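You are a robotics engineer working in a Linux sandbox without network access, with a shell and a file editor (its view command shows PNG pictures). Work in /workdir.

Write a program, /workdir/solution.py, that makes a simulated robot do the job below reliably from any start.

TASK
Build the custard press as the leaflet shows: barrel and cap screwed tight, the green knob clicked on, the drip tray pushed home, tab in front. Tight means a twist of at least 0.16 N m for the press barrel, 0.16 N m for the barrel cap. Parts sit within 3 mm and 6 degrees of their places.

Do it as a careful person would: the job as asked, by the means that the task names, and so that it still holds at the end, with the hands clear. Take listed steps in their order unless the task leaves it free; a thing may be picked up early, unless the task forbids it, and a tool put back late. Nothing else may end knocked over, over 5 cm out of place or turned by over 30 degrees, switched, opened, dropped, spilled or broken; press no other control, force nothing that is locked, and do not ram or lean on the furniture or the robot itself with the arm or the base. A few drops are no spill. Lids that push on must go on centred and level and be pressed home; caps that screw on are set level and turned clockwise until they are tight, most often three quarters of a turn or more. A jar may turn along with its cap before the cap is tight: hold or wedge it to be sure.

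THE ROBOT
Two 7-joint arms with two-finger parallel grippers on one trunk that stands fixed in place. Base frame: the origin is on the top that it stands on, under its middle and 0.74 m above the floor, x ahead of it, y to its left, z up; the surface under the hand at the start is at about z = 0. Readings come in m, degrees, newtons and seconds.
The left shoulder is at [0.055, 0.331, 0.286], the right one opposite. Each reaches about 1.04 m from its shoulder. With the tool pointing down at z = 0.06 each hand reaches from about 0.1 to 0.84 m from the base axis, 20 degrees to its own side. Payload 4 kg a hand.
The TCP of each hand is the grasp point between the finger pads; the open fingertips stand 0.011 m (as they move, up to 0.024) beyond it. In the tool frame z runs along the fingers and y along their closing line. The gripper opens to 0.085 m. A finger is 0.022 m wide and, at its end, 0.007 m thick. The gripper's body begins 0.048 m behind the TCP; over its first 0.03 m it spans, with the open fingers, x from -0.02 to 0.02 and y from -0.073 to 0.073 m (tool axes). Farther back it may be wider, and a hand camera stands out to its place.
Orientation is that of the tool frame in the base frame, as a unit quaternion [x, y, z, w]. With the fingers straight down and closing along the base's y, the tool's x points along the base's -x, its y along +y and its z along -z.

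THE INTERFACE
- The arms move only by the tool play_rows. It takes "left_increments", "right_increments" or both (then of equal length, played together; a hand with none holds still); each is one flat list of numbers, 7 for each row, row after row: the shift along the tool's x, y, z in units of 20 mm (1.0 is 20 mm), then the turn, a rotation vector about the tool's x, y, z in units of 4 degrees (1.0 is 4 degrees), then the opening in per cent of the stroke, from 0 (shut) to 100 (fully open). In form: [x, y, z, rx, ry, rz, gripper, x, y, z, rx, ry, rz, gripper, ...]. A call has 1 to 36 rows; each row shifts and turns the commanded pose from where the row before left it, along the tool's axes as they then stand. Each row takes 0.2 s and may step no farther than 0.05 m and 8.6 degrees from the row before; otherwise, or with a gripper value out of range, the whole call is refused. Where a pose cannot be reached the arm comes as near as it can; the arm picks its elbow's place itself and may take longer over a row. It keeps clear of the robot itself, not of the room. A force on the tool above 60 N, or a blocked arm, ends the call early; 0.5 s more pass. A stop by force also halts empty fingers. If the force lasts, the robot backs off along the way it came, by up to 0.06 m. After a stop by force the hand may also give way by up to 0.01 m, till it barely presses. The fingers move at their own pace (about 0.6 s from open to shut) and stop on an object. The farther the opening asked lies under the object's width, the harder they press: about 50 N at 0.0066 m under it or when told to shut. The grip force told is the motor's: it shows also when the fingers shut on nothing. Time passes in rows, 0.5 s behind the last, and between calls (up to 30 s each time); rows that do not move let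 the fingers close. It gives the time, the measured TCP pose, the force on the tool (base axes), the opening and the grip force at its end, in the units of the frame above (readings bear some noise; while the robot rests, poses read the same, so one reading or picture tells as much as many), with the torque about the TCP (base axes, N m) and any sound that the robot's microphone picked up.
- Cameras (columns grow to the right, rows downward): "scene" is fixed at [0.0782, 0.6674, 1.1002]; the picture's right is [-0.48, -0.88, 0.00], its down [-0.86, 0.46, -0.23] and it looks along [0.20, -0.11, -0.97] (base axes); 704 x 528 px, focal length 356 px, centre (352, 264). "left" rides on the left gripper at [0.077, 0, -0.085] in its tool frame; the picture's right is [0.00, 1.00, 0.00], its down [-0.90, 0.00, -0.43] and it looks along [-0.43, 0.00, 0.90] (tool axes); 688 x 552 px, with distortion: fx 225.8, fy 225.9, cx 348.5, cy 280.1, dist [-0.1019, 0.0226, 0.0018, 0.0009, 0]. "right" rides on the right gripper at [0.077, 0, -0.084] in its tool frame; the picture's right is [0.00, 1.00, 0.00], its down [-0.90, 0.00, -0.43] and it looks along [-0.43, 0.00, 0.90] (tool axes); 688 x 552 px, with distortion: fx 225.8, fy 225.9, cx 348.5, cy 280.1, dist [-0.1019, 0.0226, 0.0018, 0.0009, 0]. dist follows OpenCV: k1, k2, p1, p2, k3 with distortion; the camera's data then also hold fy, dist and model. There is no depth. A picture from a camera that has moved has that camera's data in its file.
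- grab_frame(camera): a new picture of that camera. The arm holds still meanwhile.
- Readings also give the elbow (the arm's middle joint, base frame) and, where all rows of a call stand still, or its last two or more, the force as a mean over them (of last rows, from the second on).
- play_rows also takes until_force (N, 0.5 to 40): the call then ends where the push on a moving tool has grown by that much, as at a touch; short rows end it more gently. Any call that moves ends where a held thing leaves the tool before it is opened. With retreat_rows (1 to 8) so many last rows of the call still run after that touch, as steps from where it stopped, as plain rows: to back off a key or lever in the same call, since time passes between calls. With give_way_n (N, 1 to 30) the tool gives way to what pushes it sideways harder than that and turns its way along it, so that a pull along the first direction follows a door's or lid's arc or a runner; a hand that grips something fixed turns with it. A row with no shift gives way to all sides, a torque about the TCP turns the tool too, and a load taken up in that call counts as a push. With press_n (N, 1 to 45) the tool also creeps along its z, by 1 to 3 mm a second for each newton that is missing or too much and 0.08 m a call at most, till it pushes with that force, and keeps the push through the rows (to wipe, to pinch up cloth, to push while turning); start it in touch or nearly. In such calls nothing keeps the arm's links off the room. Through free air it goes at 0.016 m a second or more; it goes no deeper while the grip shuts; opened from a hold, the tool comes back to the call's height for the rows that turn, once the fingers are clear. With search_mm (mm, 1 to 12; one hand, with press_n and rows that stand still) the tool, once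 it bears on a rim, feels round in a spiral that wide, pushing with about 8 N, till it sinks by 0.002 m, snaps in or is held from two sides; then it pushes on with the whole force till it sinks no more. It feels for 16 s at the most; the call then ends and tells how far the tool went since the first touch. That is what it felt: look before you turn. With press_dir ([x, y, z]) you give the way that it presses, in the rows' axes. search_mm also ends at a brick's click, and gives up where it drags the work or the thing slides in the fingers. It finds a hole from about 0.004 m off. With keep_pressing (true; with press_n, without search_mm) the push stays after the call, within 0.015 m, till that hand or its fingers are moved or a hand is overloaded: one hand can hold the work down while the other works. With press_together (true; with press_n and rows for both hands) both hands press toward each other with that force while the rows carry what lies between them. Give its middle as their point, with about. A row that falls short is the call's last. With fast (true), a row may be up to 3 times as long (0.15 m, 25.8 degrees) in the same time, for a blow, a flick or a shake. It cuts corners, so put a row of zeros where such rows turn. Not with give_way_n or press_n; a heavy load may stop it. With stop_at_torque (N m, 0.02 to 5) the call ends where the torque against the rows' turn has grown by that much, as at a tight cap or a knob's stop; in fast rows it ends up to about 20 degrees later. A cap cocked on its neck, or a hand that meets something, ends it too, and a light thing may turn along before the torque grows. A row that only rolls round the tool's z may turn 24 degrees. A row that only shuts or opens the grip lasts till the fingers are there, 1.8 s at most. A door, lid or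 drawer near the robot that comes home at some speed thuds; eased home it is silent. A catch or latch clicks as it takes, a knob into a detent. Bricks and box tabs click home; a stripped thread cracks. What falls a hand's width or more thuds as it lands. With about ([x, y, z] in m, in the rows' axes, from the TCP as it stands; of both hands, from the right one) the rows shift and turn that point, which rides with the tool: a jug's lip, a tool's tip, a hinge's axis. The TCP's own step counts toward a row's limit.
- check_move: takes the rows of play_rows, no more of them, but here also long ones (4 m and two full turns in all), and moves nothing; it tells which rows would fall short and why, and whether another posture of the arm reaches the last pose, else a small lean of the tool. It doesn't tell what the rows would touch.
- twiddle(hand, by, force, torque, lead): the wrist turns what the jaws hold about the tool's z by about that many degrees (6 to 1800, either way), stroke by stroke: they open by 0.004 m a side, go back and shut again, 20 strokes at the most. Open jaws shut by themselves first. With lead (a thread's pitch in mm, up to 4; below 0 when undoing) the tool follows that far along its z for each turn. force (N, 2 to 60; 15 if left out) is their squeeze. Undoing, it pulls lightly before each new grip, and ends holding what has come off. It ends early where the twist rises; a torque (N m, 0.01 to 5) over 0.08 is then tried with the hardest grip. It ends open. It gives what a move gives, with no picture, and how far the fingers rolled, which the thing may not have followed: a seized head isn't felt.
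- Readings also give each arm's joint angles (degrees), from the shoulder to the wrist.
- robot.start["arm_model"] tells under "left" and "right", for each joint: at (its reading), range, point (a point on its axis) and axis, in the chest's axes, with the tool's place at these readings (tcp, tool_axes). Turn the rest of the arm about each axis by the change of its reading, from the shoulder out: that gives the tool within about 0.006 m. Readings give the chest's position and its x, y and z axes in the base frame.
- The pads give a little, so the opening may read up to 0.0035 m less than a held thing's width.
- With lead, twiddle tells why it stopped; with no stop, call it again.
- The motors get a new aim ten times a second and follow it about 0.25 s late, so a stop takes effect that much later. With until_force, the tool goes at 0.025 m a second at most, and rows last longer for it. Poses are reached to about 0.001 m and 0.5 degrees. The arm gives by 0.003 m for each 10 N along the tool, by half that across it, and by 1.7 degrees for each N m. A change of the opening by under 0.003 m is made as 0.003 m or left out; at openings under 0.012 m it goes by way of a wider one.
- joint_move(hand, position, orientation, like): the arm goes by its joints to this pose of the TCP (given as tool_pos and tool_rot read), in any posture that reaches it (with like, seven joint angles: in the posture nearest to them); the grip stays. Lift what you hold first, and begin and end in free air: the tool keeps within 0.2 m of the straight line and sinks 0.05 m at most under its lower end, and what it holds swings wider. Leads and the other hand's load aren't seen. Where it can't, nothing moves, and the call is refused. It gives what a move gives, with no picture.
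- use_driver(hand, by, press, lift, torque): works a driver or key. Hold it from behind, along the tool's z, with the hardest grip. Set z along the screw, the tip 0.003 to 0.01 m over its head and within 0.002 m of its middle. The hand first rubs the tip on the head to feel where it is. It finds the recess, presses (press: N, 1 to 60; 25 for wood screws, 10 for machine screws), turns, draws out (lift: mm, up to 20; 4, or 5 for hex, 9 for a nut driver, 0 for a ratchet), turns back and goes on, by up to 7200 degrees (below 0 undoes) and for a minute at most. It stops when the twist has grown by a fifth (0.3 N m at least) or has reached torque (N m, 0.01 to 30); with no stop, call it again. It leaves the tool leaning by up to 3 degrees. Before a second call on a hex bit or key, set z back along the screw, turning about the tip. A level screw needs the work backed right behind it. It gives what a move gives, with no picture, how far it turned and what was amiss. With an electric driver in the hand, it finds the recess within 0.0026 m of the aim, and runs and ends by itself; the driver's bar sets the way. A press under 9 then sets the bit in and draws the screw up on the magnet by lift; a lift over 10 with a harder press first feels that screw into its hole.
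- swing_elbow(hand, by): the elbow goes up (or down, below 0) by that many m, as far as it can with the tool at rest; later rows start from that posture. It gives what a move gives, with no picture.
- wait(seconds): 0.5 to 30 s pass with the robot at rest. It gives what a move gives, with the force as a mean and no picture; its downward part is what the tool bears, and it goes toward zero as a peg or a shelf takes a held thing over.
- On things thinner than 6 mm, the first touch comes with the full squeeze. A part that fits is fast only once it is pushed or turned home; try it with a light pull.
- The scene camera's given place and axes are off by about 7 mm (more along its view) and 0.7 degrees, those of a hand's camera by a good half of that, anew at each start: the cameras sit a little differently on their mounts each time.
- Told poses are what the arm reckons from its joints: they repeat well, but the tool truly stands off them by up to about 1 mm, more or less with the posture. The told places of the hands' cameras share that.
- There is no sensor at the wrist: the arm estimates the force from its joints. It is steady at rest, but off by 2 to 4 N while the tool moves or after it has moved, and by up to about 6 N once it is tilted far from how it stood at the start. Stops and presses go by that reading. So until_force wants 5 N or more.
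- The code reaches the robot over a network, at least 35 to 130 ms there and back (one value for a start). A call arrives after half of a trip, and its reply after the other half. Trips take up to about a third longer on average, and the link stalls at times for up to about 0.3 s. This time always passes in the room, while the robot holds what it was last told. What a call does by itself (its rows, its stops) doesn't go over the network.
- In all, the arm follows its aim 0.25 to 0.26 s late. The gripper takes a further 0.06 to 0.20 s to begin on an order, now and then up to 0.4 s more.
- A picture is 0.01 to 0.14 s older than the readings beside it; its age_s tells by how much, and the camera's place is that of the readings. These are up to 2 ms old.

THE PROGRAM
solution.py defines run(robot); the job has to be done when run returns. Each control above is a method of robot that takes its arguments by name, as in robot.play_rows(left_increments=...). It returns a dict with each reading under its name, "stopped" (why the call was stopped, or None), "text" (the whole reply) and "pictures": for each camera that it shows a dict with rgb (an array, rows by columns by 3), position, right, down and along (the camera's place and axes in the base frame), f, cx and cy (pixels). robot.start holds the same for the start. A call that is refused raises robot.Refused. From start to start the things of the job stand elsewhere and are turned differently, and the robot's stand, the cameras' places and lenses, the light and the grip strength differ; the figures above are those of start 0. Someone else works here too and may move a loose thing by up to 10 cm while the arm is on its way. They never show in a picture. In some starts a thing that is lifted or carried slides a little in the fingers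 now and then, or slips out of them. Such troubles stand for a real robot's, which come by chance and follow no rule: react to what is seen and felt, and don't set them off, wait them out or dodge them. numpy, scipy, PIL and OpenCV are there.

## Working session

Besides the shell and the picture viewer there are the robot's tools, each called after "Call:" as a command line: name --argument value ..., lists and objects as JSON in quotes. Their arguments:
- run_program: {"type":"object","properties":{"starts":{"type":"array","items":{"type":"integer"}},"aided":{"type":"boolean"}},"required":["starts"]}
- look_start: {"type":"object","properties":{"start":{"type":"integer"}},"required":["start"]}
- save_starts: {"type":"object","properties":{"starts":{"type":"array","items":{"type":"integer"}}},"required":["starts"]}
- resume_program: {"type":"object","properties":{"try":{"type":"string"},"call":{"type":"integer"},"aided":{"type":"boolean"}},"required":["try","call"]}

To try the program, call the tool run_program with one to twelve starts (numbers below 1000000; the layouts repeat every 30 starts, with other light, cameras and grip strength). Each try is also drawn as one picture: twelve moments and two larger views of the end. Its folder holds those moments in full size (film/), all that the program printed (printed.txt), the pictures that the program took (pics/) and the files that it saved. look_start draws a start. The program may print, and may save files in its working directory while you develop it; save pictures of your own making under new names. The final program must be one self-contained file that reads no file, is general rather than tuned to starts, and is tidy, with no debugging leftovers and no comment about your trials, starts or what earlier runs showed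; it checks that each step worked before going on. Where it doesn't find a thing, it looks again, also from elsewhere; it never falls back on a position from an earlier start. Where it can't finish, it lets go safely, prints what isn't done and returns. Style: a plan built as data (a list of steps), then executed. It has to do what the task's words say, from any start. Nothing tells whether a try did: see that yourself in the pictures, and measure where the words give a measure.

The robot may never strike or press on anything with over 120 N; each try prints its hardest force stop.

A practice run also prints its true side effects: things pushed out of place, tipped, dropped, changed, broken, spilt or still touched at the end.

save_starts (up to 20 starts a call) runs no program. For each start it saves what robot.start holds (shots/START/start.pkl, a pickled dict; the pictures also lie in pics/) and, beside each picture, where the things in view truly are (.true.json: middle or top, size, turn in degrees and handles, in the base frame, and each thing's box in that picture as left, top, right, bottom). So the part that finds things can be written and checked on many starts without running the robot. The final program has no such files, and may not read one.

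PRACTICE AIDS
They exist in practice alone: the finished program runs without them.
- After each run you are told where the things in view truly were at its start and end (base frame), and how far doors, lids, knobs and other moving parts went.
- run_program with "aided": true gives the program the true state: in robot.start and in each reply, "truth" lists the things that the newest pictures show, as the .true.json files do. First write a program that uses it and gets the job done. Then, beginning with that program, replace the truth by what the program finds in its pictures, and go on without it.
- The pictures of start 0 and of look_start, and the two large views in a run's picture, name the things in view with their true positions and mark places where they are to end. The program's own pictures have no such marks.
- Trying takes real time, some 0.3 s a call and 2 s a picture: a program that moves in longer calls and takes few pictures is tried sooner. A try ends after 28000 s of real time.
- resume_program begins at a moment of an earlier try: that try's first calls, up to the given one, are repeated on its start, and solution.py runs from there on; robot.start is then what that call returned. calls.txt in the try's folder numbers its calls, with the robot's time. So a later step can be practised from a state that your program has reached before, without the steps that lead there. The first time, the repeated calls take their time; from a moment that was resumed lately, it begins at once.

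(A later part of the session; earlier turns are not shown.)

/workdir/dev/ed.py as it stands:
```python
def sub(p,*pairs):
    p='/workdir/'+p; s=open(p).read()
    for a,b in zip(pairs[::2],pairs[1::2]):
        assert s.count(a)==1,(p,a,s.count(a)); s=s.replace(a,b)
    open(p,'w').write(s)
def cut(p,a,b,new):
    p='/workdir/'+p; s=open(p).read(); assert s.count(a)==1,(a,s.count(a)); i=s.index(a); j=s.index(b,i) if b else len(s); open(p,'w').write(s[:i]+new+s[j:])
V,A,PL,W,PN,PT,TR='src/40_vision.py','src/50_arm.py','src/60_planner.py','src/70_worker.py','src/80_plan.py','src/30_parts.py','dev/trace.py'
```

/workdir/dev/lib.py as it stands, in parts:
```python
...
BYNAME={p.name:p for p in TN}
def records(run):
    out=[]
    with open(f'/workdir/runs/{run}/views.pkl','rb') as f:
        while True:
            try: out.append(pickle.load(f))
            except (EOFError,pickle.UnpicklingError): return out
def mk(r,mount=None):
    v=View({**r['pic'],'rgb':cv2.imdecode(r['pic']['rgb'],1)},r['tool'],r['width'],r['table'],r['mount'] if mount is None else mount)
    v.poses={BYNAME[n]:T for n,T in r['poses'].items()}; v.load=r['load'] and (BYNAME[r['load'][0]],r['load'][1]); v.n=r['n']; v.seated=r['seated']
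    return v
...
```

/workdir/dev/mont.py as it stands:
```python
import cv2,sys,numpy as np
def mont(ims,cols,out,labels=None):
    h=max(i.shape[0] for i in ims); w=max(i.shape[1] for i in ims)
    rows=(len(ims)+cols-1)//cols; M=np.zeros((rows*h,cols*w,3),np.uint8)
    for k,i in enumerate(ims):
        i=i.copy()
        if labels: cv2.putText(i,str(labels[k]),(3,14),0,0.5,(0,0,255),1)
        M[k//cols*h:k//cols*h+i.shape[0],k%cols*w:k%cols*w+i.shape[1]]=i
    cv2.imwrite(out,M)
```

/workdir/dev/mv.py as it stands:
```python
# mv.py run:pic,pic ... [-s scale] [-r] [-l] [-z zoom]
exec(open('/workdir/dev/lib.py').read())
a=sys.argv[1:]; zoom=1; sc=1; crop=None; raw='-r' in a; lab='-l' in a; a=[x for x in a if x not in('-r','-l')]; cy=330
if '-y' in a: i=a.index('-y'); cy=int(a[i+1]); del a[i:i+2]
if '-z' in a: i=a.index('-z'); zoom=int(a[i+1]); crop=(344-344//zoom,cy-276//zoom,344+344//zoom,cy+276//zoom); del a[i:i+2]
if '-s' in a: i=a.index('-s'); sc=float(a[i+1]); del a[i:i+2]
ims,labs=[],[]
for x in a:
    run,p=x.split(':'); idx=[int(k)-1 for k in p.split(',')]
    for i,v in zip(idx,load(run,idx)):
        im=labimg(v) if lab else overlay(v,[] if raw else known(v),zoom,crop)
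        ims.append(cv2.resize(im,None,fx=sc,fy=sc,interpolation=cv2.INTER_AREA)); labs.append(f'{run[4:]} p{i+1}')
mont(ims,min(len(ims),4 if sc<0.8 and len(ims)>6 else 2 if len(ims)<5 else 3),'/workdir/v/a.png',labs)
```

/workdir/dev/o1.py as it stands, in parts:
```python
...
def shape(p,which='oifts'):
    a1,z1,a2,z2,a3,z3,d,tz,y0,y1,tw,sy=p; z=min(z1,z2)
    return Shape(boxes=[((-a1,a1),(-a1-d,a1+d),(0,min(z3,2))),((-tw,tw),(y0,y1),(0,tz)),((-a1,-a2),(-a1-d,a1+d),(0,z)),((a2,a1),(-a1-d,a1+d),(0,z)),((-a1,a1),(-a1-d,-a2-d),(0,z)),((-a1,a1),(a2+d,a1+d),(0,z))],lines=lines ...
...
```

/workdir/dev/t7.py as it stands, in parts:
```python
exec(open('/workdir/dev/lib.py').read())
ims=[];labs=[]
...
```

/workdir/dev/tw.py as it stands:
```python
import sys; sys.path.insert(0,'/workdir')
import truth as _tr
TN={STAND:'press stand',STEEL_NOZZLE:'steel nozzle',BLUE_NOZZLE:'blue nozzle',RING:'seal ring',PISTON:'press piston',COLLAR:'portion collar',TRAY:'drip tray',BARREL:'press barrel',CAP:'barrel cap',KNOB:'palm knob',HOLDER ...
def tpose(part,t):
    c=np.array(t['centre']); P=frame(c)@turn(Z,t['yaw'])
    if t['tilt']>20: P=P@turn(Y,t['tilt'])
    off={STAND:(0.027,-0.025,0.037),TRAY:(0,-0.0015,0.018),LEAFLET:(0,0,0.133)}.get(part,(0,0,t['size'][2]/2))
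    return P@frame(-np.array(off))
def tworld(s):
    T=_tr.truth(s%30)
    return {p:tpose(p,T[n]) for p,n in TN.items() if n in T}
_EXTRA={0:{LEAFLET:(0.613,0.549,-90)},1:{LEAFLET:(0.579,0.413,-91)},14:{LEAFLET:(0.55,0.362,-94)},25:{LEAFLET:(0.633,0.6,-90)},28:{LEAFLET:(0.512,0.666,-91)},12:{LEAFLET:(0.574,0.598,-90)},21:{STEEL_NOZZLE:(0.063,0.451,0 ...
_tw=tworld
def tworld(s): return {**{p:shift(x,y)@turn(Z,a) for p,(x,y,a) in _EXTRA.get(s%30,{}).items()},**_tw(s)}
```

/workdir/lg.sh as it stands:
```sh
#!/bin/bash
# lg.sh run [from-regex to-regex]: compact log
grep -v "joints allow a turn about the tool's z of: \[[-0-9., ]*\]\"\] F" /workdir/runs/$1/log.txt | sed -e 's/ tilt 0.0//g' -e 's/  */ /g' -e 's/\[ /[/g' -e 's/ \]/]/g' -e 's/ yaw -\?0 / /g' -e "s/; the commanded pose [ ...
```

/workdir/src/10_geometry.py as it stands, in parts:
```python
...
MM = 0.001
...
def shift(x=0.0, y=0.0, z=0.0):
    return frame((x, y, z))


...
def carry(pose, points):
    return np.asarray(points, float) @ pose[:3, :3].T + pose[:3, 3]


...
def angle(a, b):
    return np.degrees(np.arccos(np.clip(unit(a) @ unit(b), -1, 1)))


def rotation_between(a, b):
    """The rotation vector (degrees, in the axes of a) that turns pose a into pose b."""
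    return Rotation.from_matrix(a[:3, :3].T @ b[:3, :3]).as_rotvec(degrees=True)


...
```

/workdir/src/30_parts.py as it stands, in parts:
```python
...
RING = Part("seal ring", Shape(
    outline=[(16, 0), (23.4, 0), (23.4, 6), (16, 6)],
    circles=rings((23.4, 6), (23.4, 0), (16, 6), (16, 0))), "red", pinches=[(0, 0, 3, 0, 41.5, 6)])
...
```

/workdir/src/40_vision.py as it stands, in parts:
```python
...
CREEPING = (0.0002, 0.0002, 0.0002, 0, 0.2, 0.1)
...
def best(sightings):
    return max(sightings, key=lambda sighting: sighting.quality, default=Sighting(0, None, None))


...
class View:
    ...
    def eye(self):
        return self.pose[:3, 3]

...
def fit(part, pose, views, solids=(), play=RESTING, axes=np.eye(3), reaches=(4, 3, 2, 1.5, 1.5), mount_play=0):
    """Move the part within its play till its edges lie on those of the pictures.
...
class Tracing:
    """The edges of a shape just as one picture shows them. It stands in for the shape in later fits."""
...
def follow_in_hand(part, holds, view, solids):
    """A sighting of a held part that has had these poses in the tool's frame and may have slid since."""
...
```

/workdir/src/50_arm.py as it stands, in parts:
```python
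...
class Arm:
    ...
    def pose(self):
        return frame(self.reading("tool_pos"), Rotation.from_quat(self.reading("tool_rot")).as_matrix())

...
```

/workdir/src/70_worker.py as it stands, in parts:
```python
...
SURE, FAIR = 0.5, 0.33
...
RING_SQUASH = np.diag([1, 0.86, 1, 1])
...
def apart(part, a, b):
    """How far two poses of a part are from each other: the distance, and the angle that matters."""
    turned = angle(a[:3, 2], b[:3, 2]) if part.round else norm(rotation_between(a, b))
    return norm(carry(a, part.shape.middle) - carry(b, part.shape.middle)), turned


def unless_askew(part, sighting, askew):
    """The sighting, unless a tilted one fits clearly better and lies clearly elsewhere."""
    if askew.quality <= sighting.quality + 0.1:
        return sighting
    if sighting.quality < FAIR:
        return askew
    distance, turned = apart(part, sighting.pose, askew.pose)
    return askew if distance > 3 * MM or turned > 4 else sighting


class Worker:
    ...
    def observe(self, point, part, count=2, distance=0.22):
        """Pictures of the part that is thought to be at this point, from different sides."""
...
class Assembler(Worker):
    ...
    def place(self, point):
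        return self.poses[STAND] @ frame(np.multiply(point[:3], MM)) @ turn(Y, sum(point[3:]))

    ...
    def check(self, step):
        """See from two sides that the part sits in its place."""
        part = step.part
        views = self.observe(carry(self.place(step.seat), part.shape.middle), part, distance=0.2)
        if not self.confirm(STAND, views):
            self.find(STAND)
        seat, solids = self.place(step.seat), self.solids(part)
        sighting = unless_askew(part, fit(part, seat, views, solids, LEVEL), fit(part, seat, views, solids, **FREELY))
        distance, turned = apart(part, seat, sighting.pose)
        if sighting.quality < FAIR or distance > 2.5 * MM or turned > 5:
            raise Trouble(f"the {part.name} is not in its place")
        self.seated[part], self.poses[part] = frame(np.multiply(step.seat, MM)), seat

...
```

View /workdir/v/a.png

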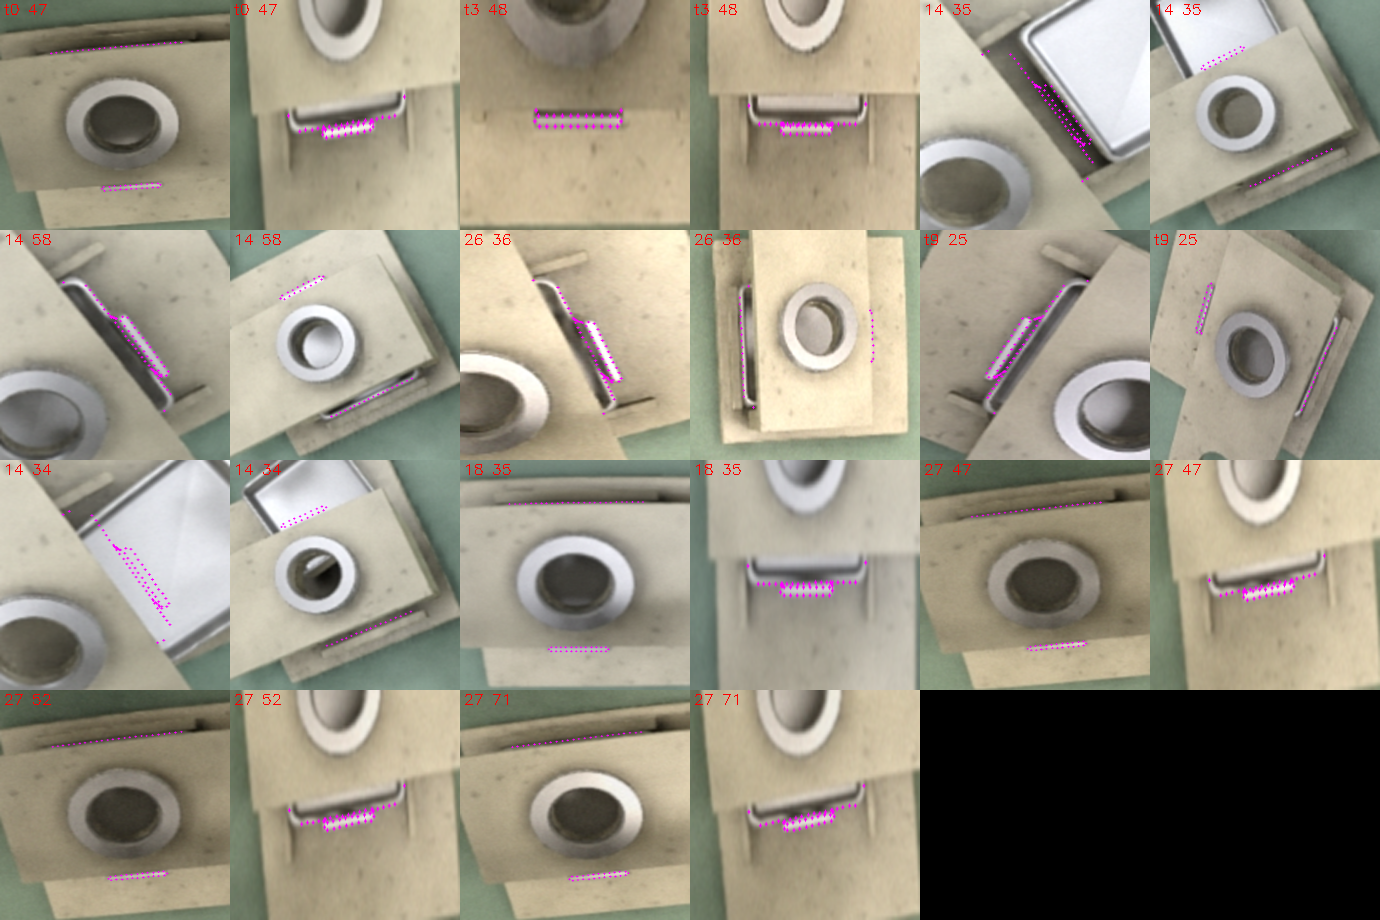

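```bash
cd /workdir && cat > /tmp/e.py <<'E'
exec(open('/workdir/dev/ed.py').read())
sub(W,'sighting.quality + 0.1:','sighting.quality + 0.15:',
'''        views = self.observe(carry(self.place(step.seat), part.shape.middle), part, distance=0.2)
''','''        views = self.observe(carry(self.place(step.seat), np.multiply(part.pinches[0][:3], MM)), part, distance=0.2)
''',
'''        distance, turned = apart(part, seat, sighting.pose)
        if sighting.quality < FAIR or''','''        sunk = np.clip(seat[2, 3] - sighting.pose[2, 3], 0, 2.5 * MM)
        distance, turned = apart(part, shift(z=-sunk) @ seat, sighting.pose)
        if sighting.quality < FAIR or''')
E
python /tmp/e.py; ./lg.sh 023_start27 'assemble seal' 'assemble barrel' | grep -v '!! [ap][si]' | cut -c1-170; ./lg.sh 022_start26 'assemble seal' 'assemble barrel' | grep 'inspect\|grasp' | cut -c1-170;  ./lg.sh 023_start18 'assemble piston' 'assemble barrel c' | grep 'inspect\|grasp' | cut -c1-170
```

```text
[277 p91 532s] assemble seal ring
[277 p91 532s] find seal ring
[281 p93 540s] sightings seal ring -> 0.78 [317.1 456.5 43.] | 0.04 [346.3 482.6 43.]
[281 p93 540s] locate seal ring -> True [317.1 456.5 43.] yaw -0
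[281 p93 540s] pick seal ring
[291 p96 551s] grasp seal ring -> cost 2.7 lean 0/0 w 39.1 held [-0.3 1.3 18.8]
[293 p97 553s] inspect -> q 0.01 0.52 took [10. 0.2 13.9] p10.5 at [-107.6 -229. 59.4] tilt 10.5 ERR [10.2 1.6 -16.4] tilt 0
[293 p97 553s] insert seal ring
[295 p98 558s] !! inspect the seal ring is not as it was in the fingers
[295 p98 558s] !! insert the seal ring is not as it was in the fingers
[295 p98 558s] recover 
[298 p99 563s] assemble seal ring
[298 p99 563s] find seal ring
[302 p101 567s] sightings seal ring ->
[302 p101 567s] locate seal ring -> False 
[302 p101 567s] survey 
[322 p111 596s] sightings seal ring -> 0.71 [316.6 455.6 43.] | 0.22 [-10.2 -179.2 0.]
[326 p113 604s] sightings seal ring -> 0.65 [316.5 456. 43.] | 0.05 [305.2 447.6 43.]
[326 p113 604s] locate seal ring -> True [316.5 456. 43.] yaw -0
[326 p113 604s] pick seal ring
[336 p116 620s] grasp seal ring -> cost 2.7 lean 0/0 w 41.3 held [-0.6 0.4 19.1]
[338 p117 622s] inspect -> q 0.53 0.48 took [-0. 0.3 0.] p0.0 at [-99.1 -235.8 73.4] ERR [-0.4 0.3 -0.4] tilt 0
[338 p117 622s] insert seal ring
[340 p118 628s] !! inspect the seal ring is not as it was in the fingers
[340 p118 628s] !! insert the seal ring is not as it was in the fingers
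[340 p118 628s] recover 
[341 p119 628s] set_down 
[343 p120 632s] inspect -> q 0.18 0.51 took [-0.3 -0.7 2.9] p-3.8 at [-101. -236.3 99.9] tilt 3.8 ERR [-0.8 -0.3 3.1] tilt 0
[348 p120 643s] assemble seal ring
[348 p120 643s] find seal ring
[352 p122 649s] sightings seal ring -> 0.69 [318.2 454.6 43.] | 0.04 [284.3 440.4 43.]
[352 p122 649s] locate seal ring -> True [318.2 454.6 43.] yaw 0
[352 p122 649s] pick seal ring
[362 p125 661s] grasp seal ring -> cost 2.7 lean 0/0 w 39.1 held [0.2 0.8 19.5]
[364 p126 663s] inspect -> q 0.59 0.66 took [0.2 -0. 0.2] p0.1 at [-99.9 -233.5 73.3] tilt 0.2 ERR [1. 0.8 -0.3] tilt 0
[364 p126 663s] insert seal ring
[366 p127 668s] inspect -> q 0.28 0.38 took [-1.6 -1.7 3.6] p-1.9 at [-2.2 0.4 112.6] tilt 1.9 ERR [-0.6 -0.4 3.4] tilt 0
[366 p127 668s] confirm stand -> True q 0.74 moved [0.9 -0.1]
[368 p128 671s] inspect -> q 0.60 0.64 took [-0. -0.2 -0.1] p-0.0 at [-0.2 0.3 90.4] tilt 0.2 ERR [-0.6 -0.8 3.6] tilt 2
[373 p128 676s] insert seal ring -> [0. 0. 86.4] tilt 0.1
[395 p130 707s] confirm stand -> True q 0.82 moved [0.2 1.1]
[395 p130 707s] check seal ring q 0.76 [0.4 0.9 81.6] q 0.77 [0.5 0.9 81.6] tilt 0.9 MB 220
[395 p130 707s] assemble barrel
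[178 p61 319s] grasp seal ring -> cost 2.4 lean 2/0 w 41.6 held [-0.3 -0.2 19.7]
[180 p62 321s] inspect -> q 0.03 0.52 took [6.4 0.1 14.2] p10.1 at [-45.3 221.3 60.8] tilt 12.0 ERR [11.6 0.6 -17.3] tilt 0
[182 p63 324s] !! inspect the seal ring is not as it was in the fingers
[224 p81 379s] grasp seal ring -> cost 2.6 lean 0/0 w 39.6 held [-0.4 0.5 19.]
[226 p82 381s] inspect -> q 0.65 0.67 took [0.2 0.1 0.2] p0.0 at [-54.1 219.9 72.8] ERR [2. 1. 0.2] tilt 0
[228 p83 385s] inspect -> q 0.52 0.58 took [-0.3 -0.3 -0.2] p-0.1 at [0.6 1.2 115.9] tilt 0.3 ERR [1.9 0.4 -1.] tilt 0
[230 p84 388s] inspect -> q 0.60 0.66 took [-0.1 -0.1 0.] p0.0 at [0.2 0.8 91.] tilt 0.4 ERR [1. 0.7 -0.] tilt 0
[255 p80 574s] grasp piston -> cost 0.0 lean 0/0 w 9.9 held [-1.2 0.3 120.1]
[257 p81 576s] !! inspect the piston is not as it was in the fingers
[274 p86 599s] grasp piston -> cost 0.0 lean 0/0 w 9.9 held [-0.4 0.1 120.7]
[276 p87 601s] inspect -> q 0.85 took [0. -0. 0.] p0.0 at [367.9 30.2 30.4] ERR [-1. -0.3 -0.4] tilt 0
[278 p88 606s] inspect -> q 0.49 0.71 took [5. 0.7 5.8] p-5.8 at [-1.3 -1.8 186.] tilt 6.0 ERR [2.8 1. 6.3] tilt 0
[280 p89 608s] inspect -> q 0.66 0.68 took [-0. 0.3 -0.] p-0.0 at [-0.7 0.8 192.3] tilt 0.2 ERR [3.7 1. 6.] tilt 6
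[282 p90 611s] inspect -> q 0.63 0.65 took [-0. 0.1 -0.] p-0.0 at [-1.2 0.4 167.] tilt 0.2 ERR [3.3 0.9 6.3] tilt 6
```

```bash
cd /workdir && python dev/mv.py 023_start27:96,97,116,117,118,127 -z 4 -y 345 -s 0.66 -r; cp v/a.png v/b.png;  python dev/mv.py 023_start18:80,81,86,87,88,89 -z 2 -y 330 -s 0.66
```

```text
(no output)
```

View /workdir/v/b.png

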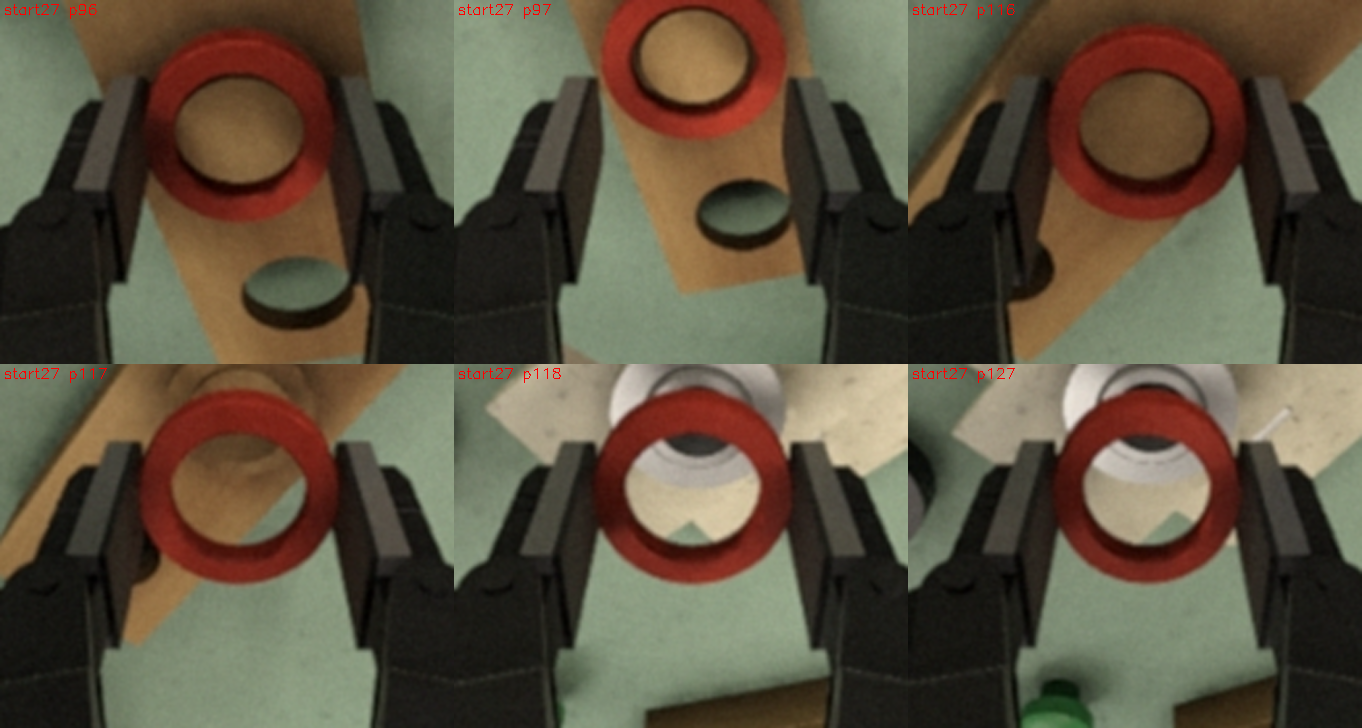

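View /workdir/v/a.png

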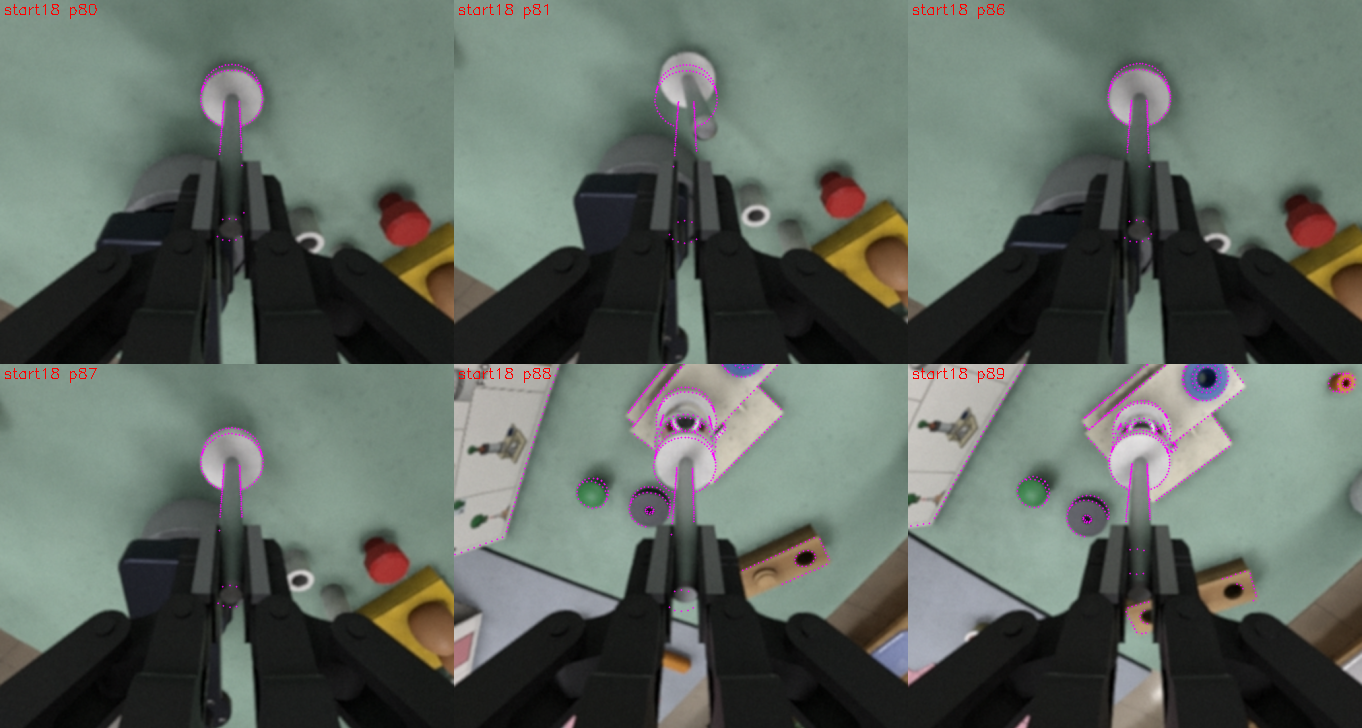

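```bash
cd /workdir && cat > dev/t8.py <<'E'
# in-hand tracking bench: every in-hand picture against the grasp picture; truth slide where logged
exec(open('/workdir/dev/lib.py').read())
def tr(r,part):
    t=r.get('truth'); t=t.get('things',[]) if isinstance(t,dict) else t or []
    return next((x for x in t if x['name']==TN[part]),None)
if os.path.exists('/workdir/dev/exp.py'): exec(open('/workdir/dev/exp.py').read())
for run in sys.argv[1:]:
    R=records(run); prev=None
    for i,r in enumerate(R):
        if not r['load']: prev=None; continue
        part=BYNAME[r['load'][0]]
        if prev is None:
            g=mk(R[i-1]); held=r['load'][1]; pose=g.tool@held
            sq=inv(held)@RING_SQUASH@held if part is RING else np.eye(4); sq[:3,3]=0
            traced=copy.copy(part); traced.shape=Tracing(part.shape,pose,g,sq)
            if part.colour in('grey','black'): traced.colour='any'
            t0=tr(R[i-1],part); prev=first=held
            if t0: c0=carry(inv(g.tool),t0['centre'])
        v=mk(r); t=tr(r,part); so=[(p.shape,T) for p,T in v.poses.items()]
        if v.width<0.002: continue
        sight=lambda s,play,re: fit(traced,v.tool@s,[v],so,play,v.tool[:3,:3],re)
        st=best(sight(h,CREEPING,(2.5,1.5,1.5)) for h in (first,prev)); s=follow_in_hand(traced,[first,prev],v,so); T=inv(v.tool)@s.pose
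        d=(carry(T,part.shape.middle)-carry(first,part.shape.middle))*1000
        true=(carry(inv(v.tool),t['centre'])-c0)*1000 if t and t0 else None
        believed=angle((v.tool@T)[:3,2],Z)
        flag=('BAD' if s.quality>=.25 and (norm(true-d)>3 or abs(believed-t['tilt'])>3) else 'REAL' if norm(true)>2.5 else '') if true is not None else 'SLID' if norm(d)>2 else ''
        print(run,i+1,part.name.replace(' ','_'),'q %.2f %.2f'%(st.quality,s.quality),'est',d,'p%.0f'%rotation_between(np.eye(4),T@inv(first))[1],'true',true,'tilt %.0f/%s'%(believed,t and t['tilt']),flag,'LOW'*int(s.quality<.25))
        if s.quality>=.25: prev=T
E
ls -d runs/02[123]_* | sed 's/runs.//' | xargs -n 7 -P 2 python dev/t8.py | sed 's/  */ /g' > v/t8.txt; wc -l v/t8.txt; grep 'BAD\|REAL\|SLID\|LOW' v/t8.txt; awk '{n[$3]++; s[$3]+=$5} END {for (k in n) print k, n[k], s[k]/n[k]}' v/t8.txt
```

```text
284 v/t8.txt
022_start9 21 drip_tray q 0.40 0.63 est [-2.6 -0.1 2.9] p0 true [ 0.5 -0.2 -0.6] tilt 0/0 BAD 
022_start9 22 drip_tray q 0.52 0.52 est [-2.5 -0. 2.9] p0 true [0.8 0.6 0.4] tilt 3/2 BAD 
022_start9 76 piston q 0.67 0.80 est [ 0.4 -0.5 6.1] p-4 true [ 1.1 -0.8 -0.1] tilt 4/0 BAD 
022_start9 77 piston q 0.75 0.75 est [ 0.3 -0.2 6.1] p-4 true [ 0.6 -0.8 -0.4] tilt 0/4 BAD 
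022_start9 78 piston q 0.76 0.76 est [ 0.3 -0.3 6. ] p-4 true [ 0.4 -0.8 0.1] tilt 0/4 BAD 
023_start18 81 piston q 0.05 0.05 est [-0. 0. -0.] p-0 true [ 9.3 2.9 27.7] tilt 0/7 REAL LOW
023_start18 88 piston q 0.33 0.72 est [3.3 0.7 3.7] p-3 true [ 1.8 -0.3 -0.5] tilt 3/0 BAD 
023_start18 89 piston q 0.65 0.65 est [3.3 0.9 3.7] p-3 true [ 0.9 0. -0.3] tilt 3/6 BAD 
023_start18 90 piston q 0.65 0.65 est [3.3 1. 3.7] p-3 true [ 1.2 0.2 -0.5] tilt 3/6 BAD 
023_start18 112 collar q 0.06 0.43 est [ 1.3 -0.2 -3.6] p-2 true [-0.4 -1.8 -3.5] tilt 2/1 REAL 
023_start18 113 collar q 0.59 0.59 est [ 1.5 -0.2 -3.4] p-2 true [ 0.2 -1. -2.9] tilt 0/1 REAL 
023_start27 79 steel_nozzle q 0.79 0.79 est [-3.4 -0.2 -0.8] p-1 true [-0.2 0.4 0.3] tilt 1/1 BAD 
023_start27 97 seal_ring q 0.01 0.53 est [10. 0.2 13.9] p11 true [ 0.1 -0.1 29.9] tilt 11/0 BAD 
023_start27 98 seal_ring q 0.00 0.00 est [-0. -0. 0.] p0 true [-147.2 190.9 116.3] tilt 10/0 REAL LOW
023_start27 99 seal_ring q 0.00 0.00 est [-0. -0. 0.] p0 true [-147.2 190.9 116.3] tilt 10/0 REAL LOW
021_start0 22 drip_tray q 0.60 0.78 est [-11. -0. 10.5] p-3 true None tilt 2/None SLID 
021_start0 23 drip_tray q 0.72 0.72 est [-11.1 -0. 10.3] p-3 true None tilt 2/None SLID 
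021_start0 24 drip_tray q 0.48 0.76 est [-25.5 0. 18.8] p-12 true None tilt 11/None SLID 
021_start0 32 drip_tray q 0.53 0.74 est [-13.1 0. 19.3] p3 true None tilt 4/None SLID 
021_start0 33 drip_tray q 0.51 0.51 est [-13. 0. 19.5] p3 true None tilt 5/None SLID 
021_start0 34 drip_tray q 0.66 0.66 est [-13. 0. 19.5] p3 true None tilt 4/None SLID 
021_start0 35 drip_tray q 0.47 0.77 est [-27.3 -0. 33.8] p2 true None tilt 2/None SLID 
021_start0 36 drip_tray q 0.76 0.76 est [-27.3 -0. 33.8] p2 true None tilt 2/None SLID 
021_start0 37 drip_tray q 0.61 0.61 est [-27.1 -0. 34. ] p2 true None tilt 1/None SLID 
021_start0 42 drip_tray q 0.42 0.79 est [-1.5 -0.5 2.8] p1 true None tilt 1/None SLID 
021_start0 82 seal_ring q 0.03 0.03 est [-0. 0. 0.] p0 true None tilt 12/None LOW
021_start0 83 seal_ring q 0.02 0.02 est [-0. -0. -0.] p-0 true None tilt 15/None LOW
021_start0 84 seal_ring q 0.00 0.00 est [-0. 0. -0.] p-0 true None tilt 15/None LOW
021_start0 89 seal_ring q 0.02 0.38 est [ 6.9 -0.5 18.4] p9 true None tilt 10/None SLID 
021_start0 90 seal_ring q 0.02 0.47 est [15.9 -1.4 37. ] p5 true None tilt 7/None SLID 
021_start0 101 seal_ring q 0.33 0.57 est [-9.5 0.2 12.5] p-8 true None tilt 3/None SLID 
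021_start0 102 seal_ring q 0.44 0.44 est [-9.5 0.1 12.6] p-8 true None tilt 3/None SLID 
021_start0 103 seal_ring q 0.46 0.46 est [-9.6 0. 12.4] p-8 true None tilt 15/None SLID 
021_start0 133 piston q 0.41 0.71 est [ 0.5 -0.8 9.9] p-6 true None tilt 6/None SLID 
021_start0 134 piston q 0.71 0.71 est [ 0.5 -0.7 9.9] p-6 true None tilt 6/None SLID 
021_start0 159 knob q 0.25 0.52 est [-6.1 -0. 5.4] p-23 true None tilt 23/None SLID 
021_start3 26 drip_tray q 0.28 0.67 est [-1.8 0.7 -2.1] p6 true None tilt 6/None SLID 
021_start3 27 drip_tray q 0.17 0.66 est [ -3.3 0.3 -10.4] p17 true None tilt 9/None SLID 
021_start3 28 drip_tray q 0.63 0.63 est [ -3.5 0.6 -10.4] p17 true None tilt 8/None SLID 
021_start3 29 drip_tray q 0.52 0.52 est [ -3.5 0.5 -10.4] p17 true None tilt 1/None SLID 
021_start3 38 drip_tray q 0.66 0.81 est [ 0.7 -0.7 2.1] p0 true None tilt 0/None SLID 
021_start3 89 piston q 0.23 0.81 est [-5.1 1. 1.5] p2 true None tilt 2/None SLID 
021_start3 90 piston q 0.53 0.53 est [-5.1 1.2 1.5] p2 true None tilt 2/None SLID 
021_start3 91 piston q 0.67 0.67 est [-5.1 1.3 1.5] p2 true None tilt 2/None SLID 
023_start27 118 seal_ring q 0.17 0.17 est [0.1 0. 0.1] p0 true [ 0.1 0.2 -0.7] tilt 0/0 LOW
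023_start27 119 seal_ring q 0.20 0.20 est [0.1 0. 0.1] p0 true [ 0.1 0.2 -0.7] tilt 0/0 LOW
023_start27 120 seal_ring q 0.16 0.50 est [-0.5 -0.4 3.3] p-5 true [-0.2 -0. -0.4] tilt 5/0 BAD 
023_start27 127 seal_ring q 0.23 0.60 est [-1.2 -1.7 3.6] p-2 true [-0.6 -0.9 0.3] tilt 2/0 BAD 
023_start27 128 seal_ring q 0.61 0.61 est [-1.2 -1.8 3.5] p-2 true [-0.6 -0.6 0.1] tilt 0/2 BAD 
023_start27 148 piston q 0.25 0.71 est [-0.7 -1.6 2.2] p1 true [ 0.9 -0.3 -0.4] tilt 1/0 BAD 
023_start27 149 piston q 0.77 0.77 est [-0.6 -1.6 2.2] p1 true [ 1. 0.3 -0.3] tilt 1/0 BAD 
023_start7 32 drip_tray q 0.20 0.20 est [-0. -0. -0.] p-0 true [-1.6 3.7 -0.3] tilt 0/1 REAL LOW
023_start7 39 drip_tray q 0.23 0.63 est [-0.4 0.3 5.3] p-5 true [1. 0.6 3.6] tilt 5/5 REAL 
023_start7 40 drip_tray q 0.63 0.63 est [-0.3 0.2 5.4] p-5 true [1.9 0.3 3.4] tilt 5/5 REAL 
023_start7 46 drip_tray q 0.46 0.71 est [1. 0.6 2.2] p-4 true [ 1.1 -0.2 2.6] tilt 4/1 BAD 
023_start7 47 drip_tray q 0.17 0.50 est [-0.4 0.5 13.2] p-15 true [ 1. -0.1 16.3] tilt 15/20 BAD 
023_start7 48 drip_tray q 0.54 0.54 est [-0.3 0.6 13.2] p-15 true [ 1. -0.5 16. ] tilt 15/20 BAD 
023_start7 55 drip_tray q 0.11 0.51 est [-2.4 -0.2 18. ] p-20 true [-1.4 -0.7 19.7] tilt 20/27 BAD 
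023_start7 56 drip_tray q 0.38 0.70 est [-2.8 0.3 19.9] p-23 true [-1.2 -1.2 19.8] tilt 2/6 BAD 
023_start7 68 drip_tray q 0.34 0.62 est [-2.1 -0.1 2. ] p1 true [ 0.3 -0.7 -0.6] tilt 1/0 BAD 
021_start3 107 collar q 0.22 0.22 est [ 0.1 -0. 0.1] p-0 true None tilt 0/None LOW
021_start3 116 knob q 0.22 0.22 est [-0. 0. 0.] p0 true None tilt 0/None LOW
021_start3 117 knob q 0.18 0.18 est [0. 0. 0.] p0 true None tilt 0/None LOW
021_start3 118 knob q 0.18 0.18 est [0. 0. 0.] p-0 true None tilt 0/None LOW
022_start14 23 drip_tray q 0.01 0.41 est [11.4 -0.2 28.1] p-10 true [14.4 0.1 29.4] tilt 10/0 BAD 
022_start14 29 drip_tray q 0.87 0.87 est [-0. -0. -0.1] p-0 true [-0.4 -0.4 -0.4] tilt 3/0 BAD 
022_start14 30 drip_tray q 0.58 0.85 est [-10.6 0. 8.2] p-2 true [-0.5 -0.2 -0.5] tilt 2/4 BAD 
022_start14 31 drip_tray q 0.83 0.83 est [-10.4 0. 8.4] p-2 true [-1.1 -0.3 0.7] tilt 2/4 BAD 
022_start14 32 drip_tray q 0.73 0.73 est [-10.4 0. 8.5] p-2 true [-0.2 -0.4 -0.4] tilt 2/4 BAD 
022_start14 55 drip_tray q 0.46 0.65 est [-10.4 -0. -1.9] p-14 true [-0.4 0. 0.2] tilt 14/1 BAD 
022_start21 22 drip_tray q 0.30 0.30 est [ 0. -0. 0.] p0 true [-1.6 2.7 1.4] tilt 0/1 BAD 
022_start21 23 drip_tray q 0.01 0.01 est [ 0. -0. 0.] p0 true [-67. -2.3 36.1] tilt 0/130 REAL LOW
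022_start26 23 drip_tray q 0.37 0.71 est [-1.9 0.3 3.2] p1 true [ 0.3 0.2 -0.1] tilt 2/0 BAD 
022_start26 24 drip_tray q 0.72 0.72 est [-2. 0.1 3.1] p1 true [ 0.1 -0.1 -0.4] tilt 2/1 BAD 
022_start26 25 drip_tray q 0.63 0.63 est [-2. 0.3 3.1] p1 true [-0.5 -0.3 -1. ] tilt 2/1 BAD 
022_start26 62 seal_ring q 0.03 0.52 est [ 6.5 0.1 14.1] p10 true [-2.3 0.7 29.7] tilt 12/0 BAD 
022_start26 63 seal_ring q 0.00 0.00 est [0. 0. 0.] p-0 true [-135.1 -159.5 114.2] tilt 10/0 REAL LOW
022_start26 64 seal_ring q 0.00 0.00 est [-0. -0. -0.] p0 true [-129.2 -159.9 144.2] tilt 10/0 REAL LOW
022_start7 36 drip_tray q 0.32 0.32 est [-0. -0.1 -0. ] p-0 true [-1.6 -2.6 2.1] tilt 1/3 BAD 
022_start7 37 drip_tray q 0.05 0.05 est [-0. 0. 0.] p0 true [-67.3 -16.1 29.5] tilt 1/126 REAL LOW
barrel 20 0.553
seal_ring 45 0.320889
None 1 0
barrel_cap 18 0.676667
piston 21 0.62
drip_tray 107 0.61028
steel_nozzle 18 0.71
knob 18 0.457778
collar 18 0.507222
blue_nozzle 18 0.673889
```

```bash
cd /workdir && grep '023_start18 11[0-4]\|021_start0 15[7-9]\|021_start3 \(8[89]\|10[5-7]\|11[4-8]\)' v/t8.txt; python dev/mv.py 023_start18:110,111,112 021_start0:20,21,22 021_start0:156,157,159 021_start3:113,114,116 -z 3 -y 300 -s 0.5 -r
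```

```text
023_start18 111 collar q 0.54 0.54 est [0. 0.1 0.1] p-0 true [0.1 0.3 0.3] tilt 0/0 
023_start18 112 collar q 0.06 0.43 est [ 1.3 -0.2 -3.6] p-2 true [-0.4 -1.8 -3.5] tilt 2/1 REAL 
023_start18 113 collar q 0.59 0.59 est [ 1.5 -0.2 -3.4] p-2 true [ 0.2 -1. -2.9] tilt 0/1 REAL 
021_start0 159 knob q 0.25 0.52 est [-6.1 -0. 5.4] p-23 true None tilt 23/None SLID 
021_start3 89 piston q 0.23 0.81 est [-5.1 1. 1.5] p2 true None tilt 2/None SLID 
021_start3 107 collar q 0.22 0.22 est [ 0.1 -0. 0.1] p-0 true None tilt 0/None LOW
021_start3 116 knob q 0.22 0.22 est [-0. 0. 0.] p0 true None tilt 0/None LOW
021_start3 117 knob q 0.18 0.18 est [0. 0. 0.] p0 true None tilt 0/None LOW
021_start3 118 knob q 0.18 0.18 est [0. 0. 0.] p-0 true None tilt 0/None LOW
```

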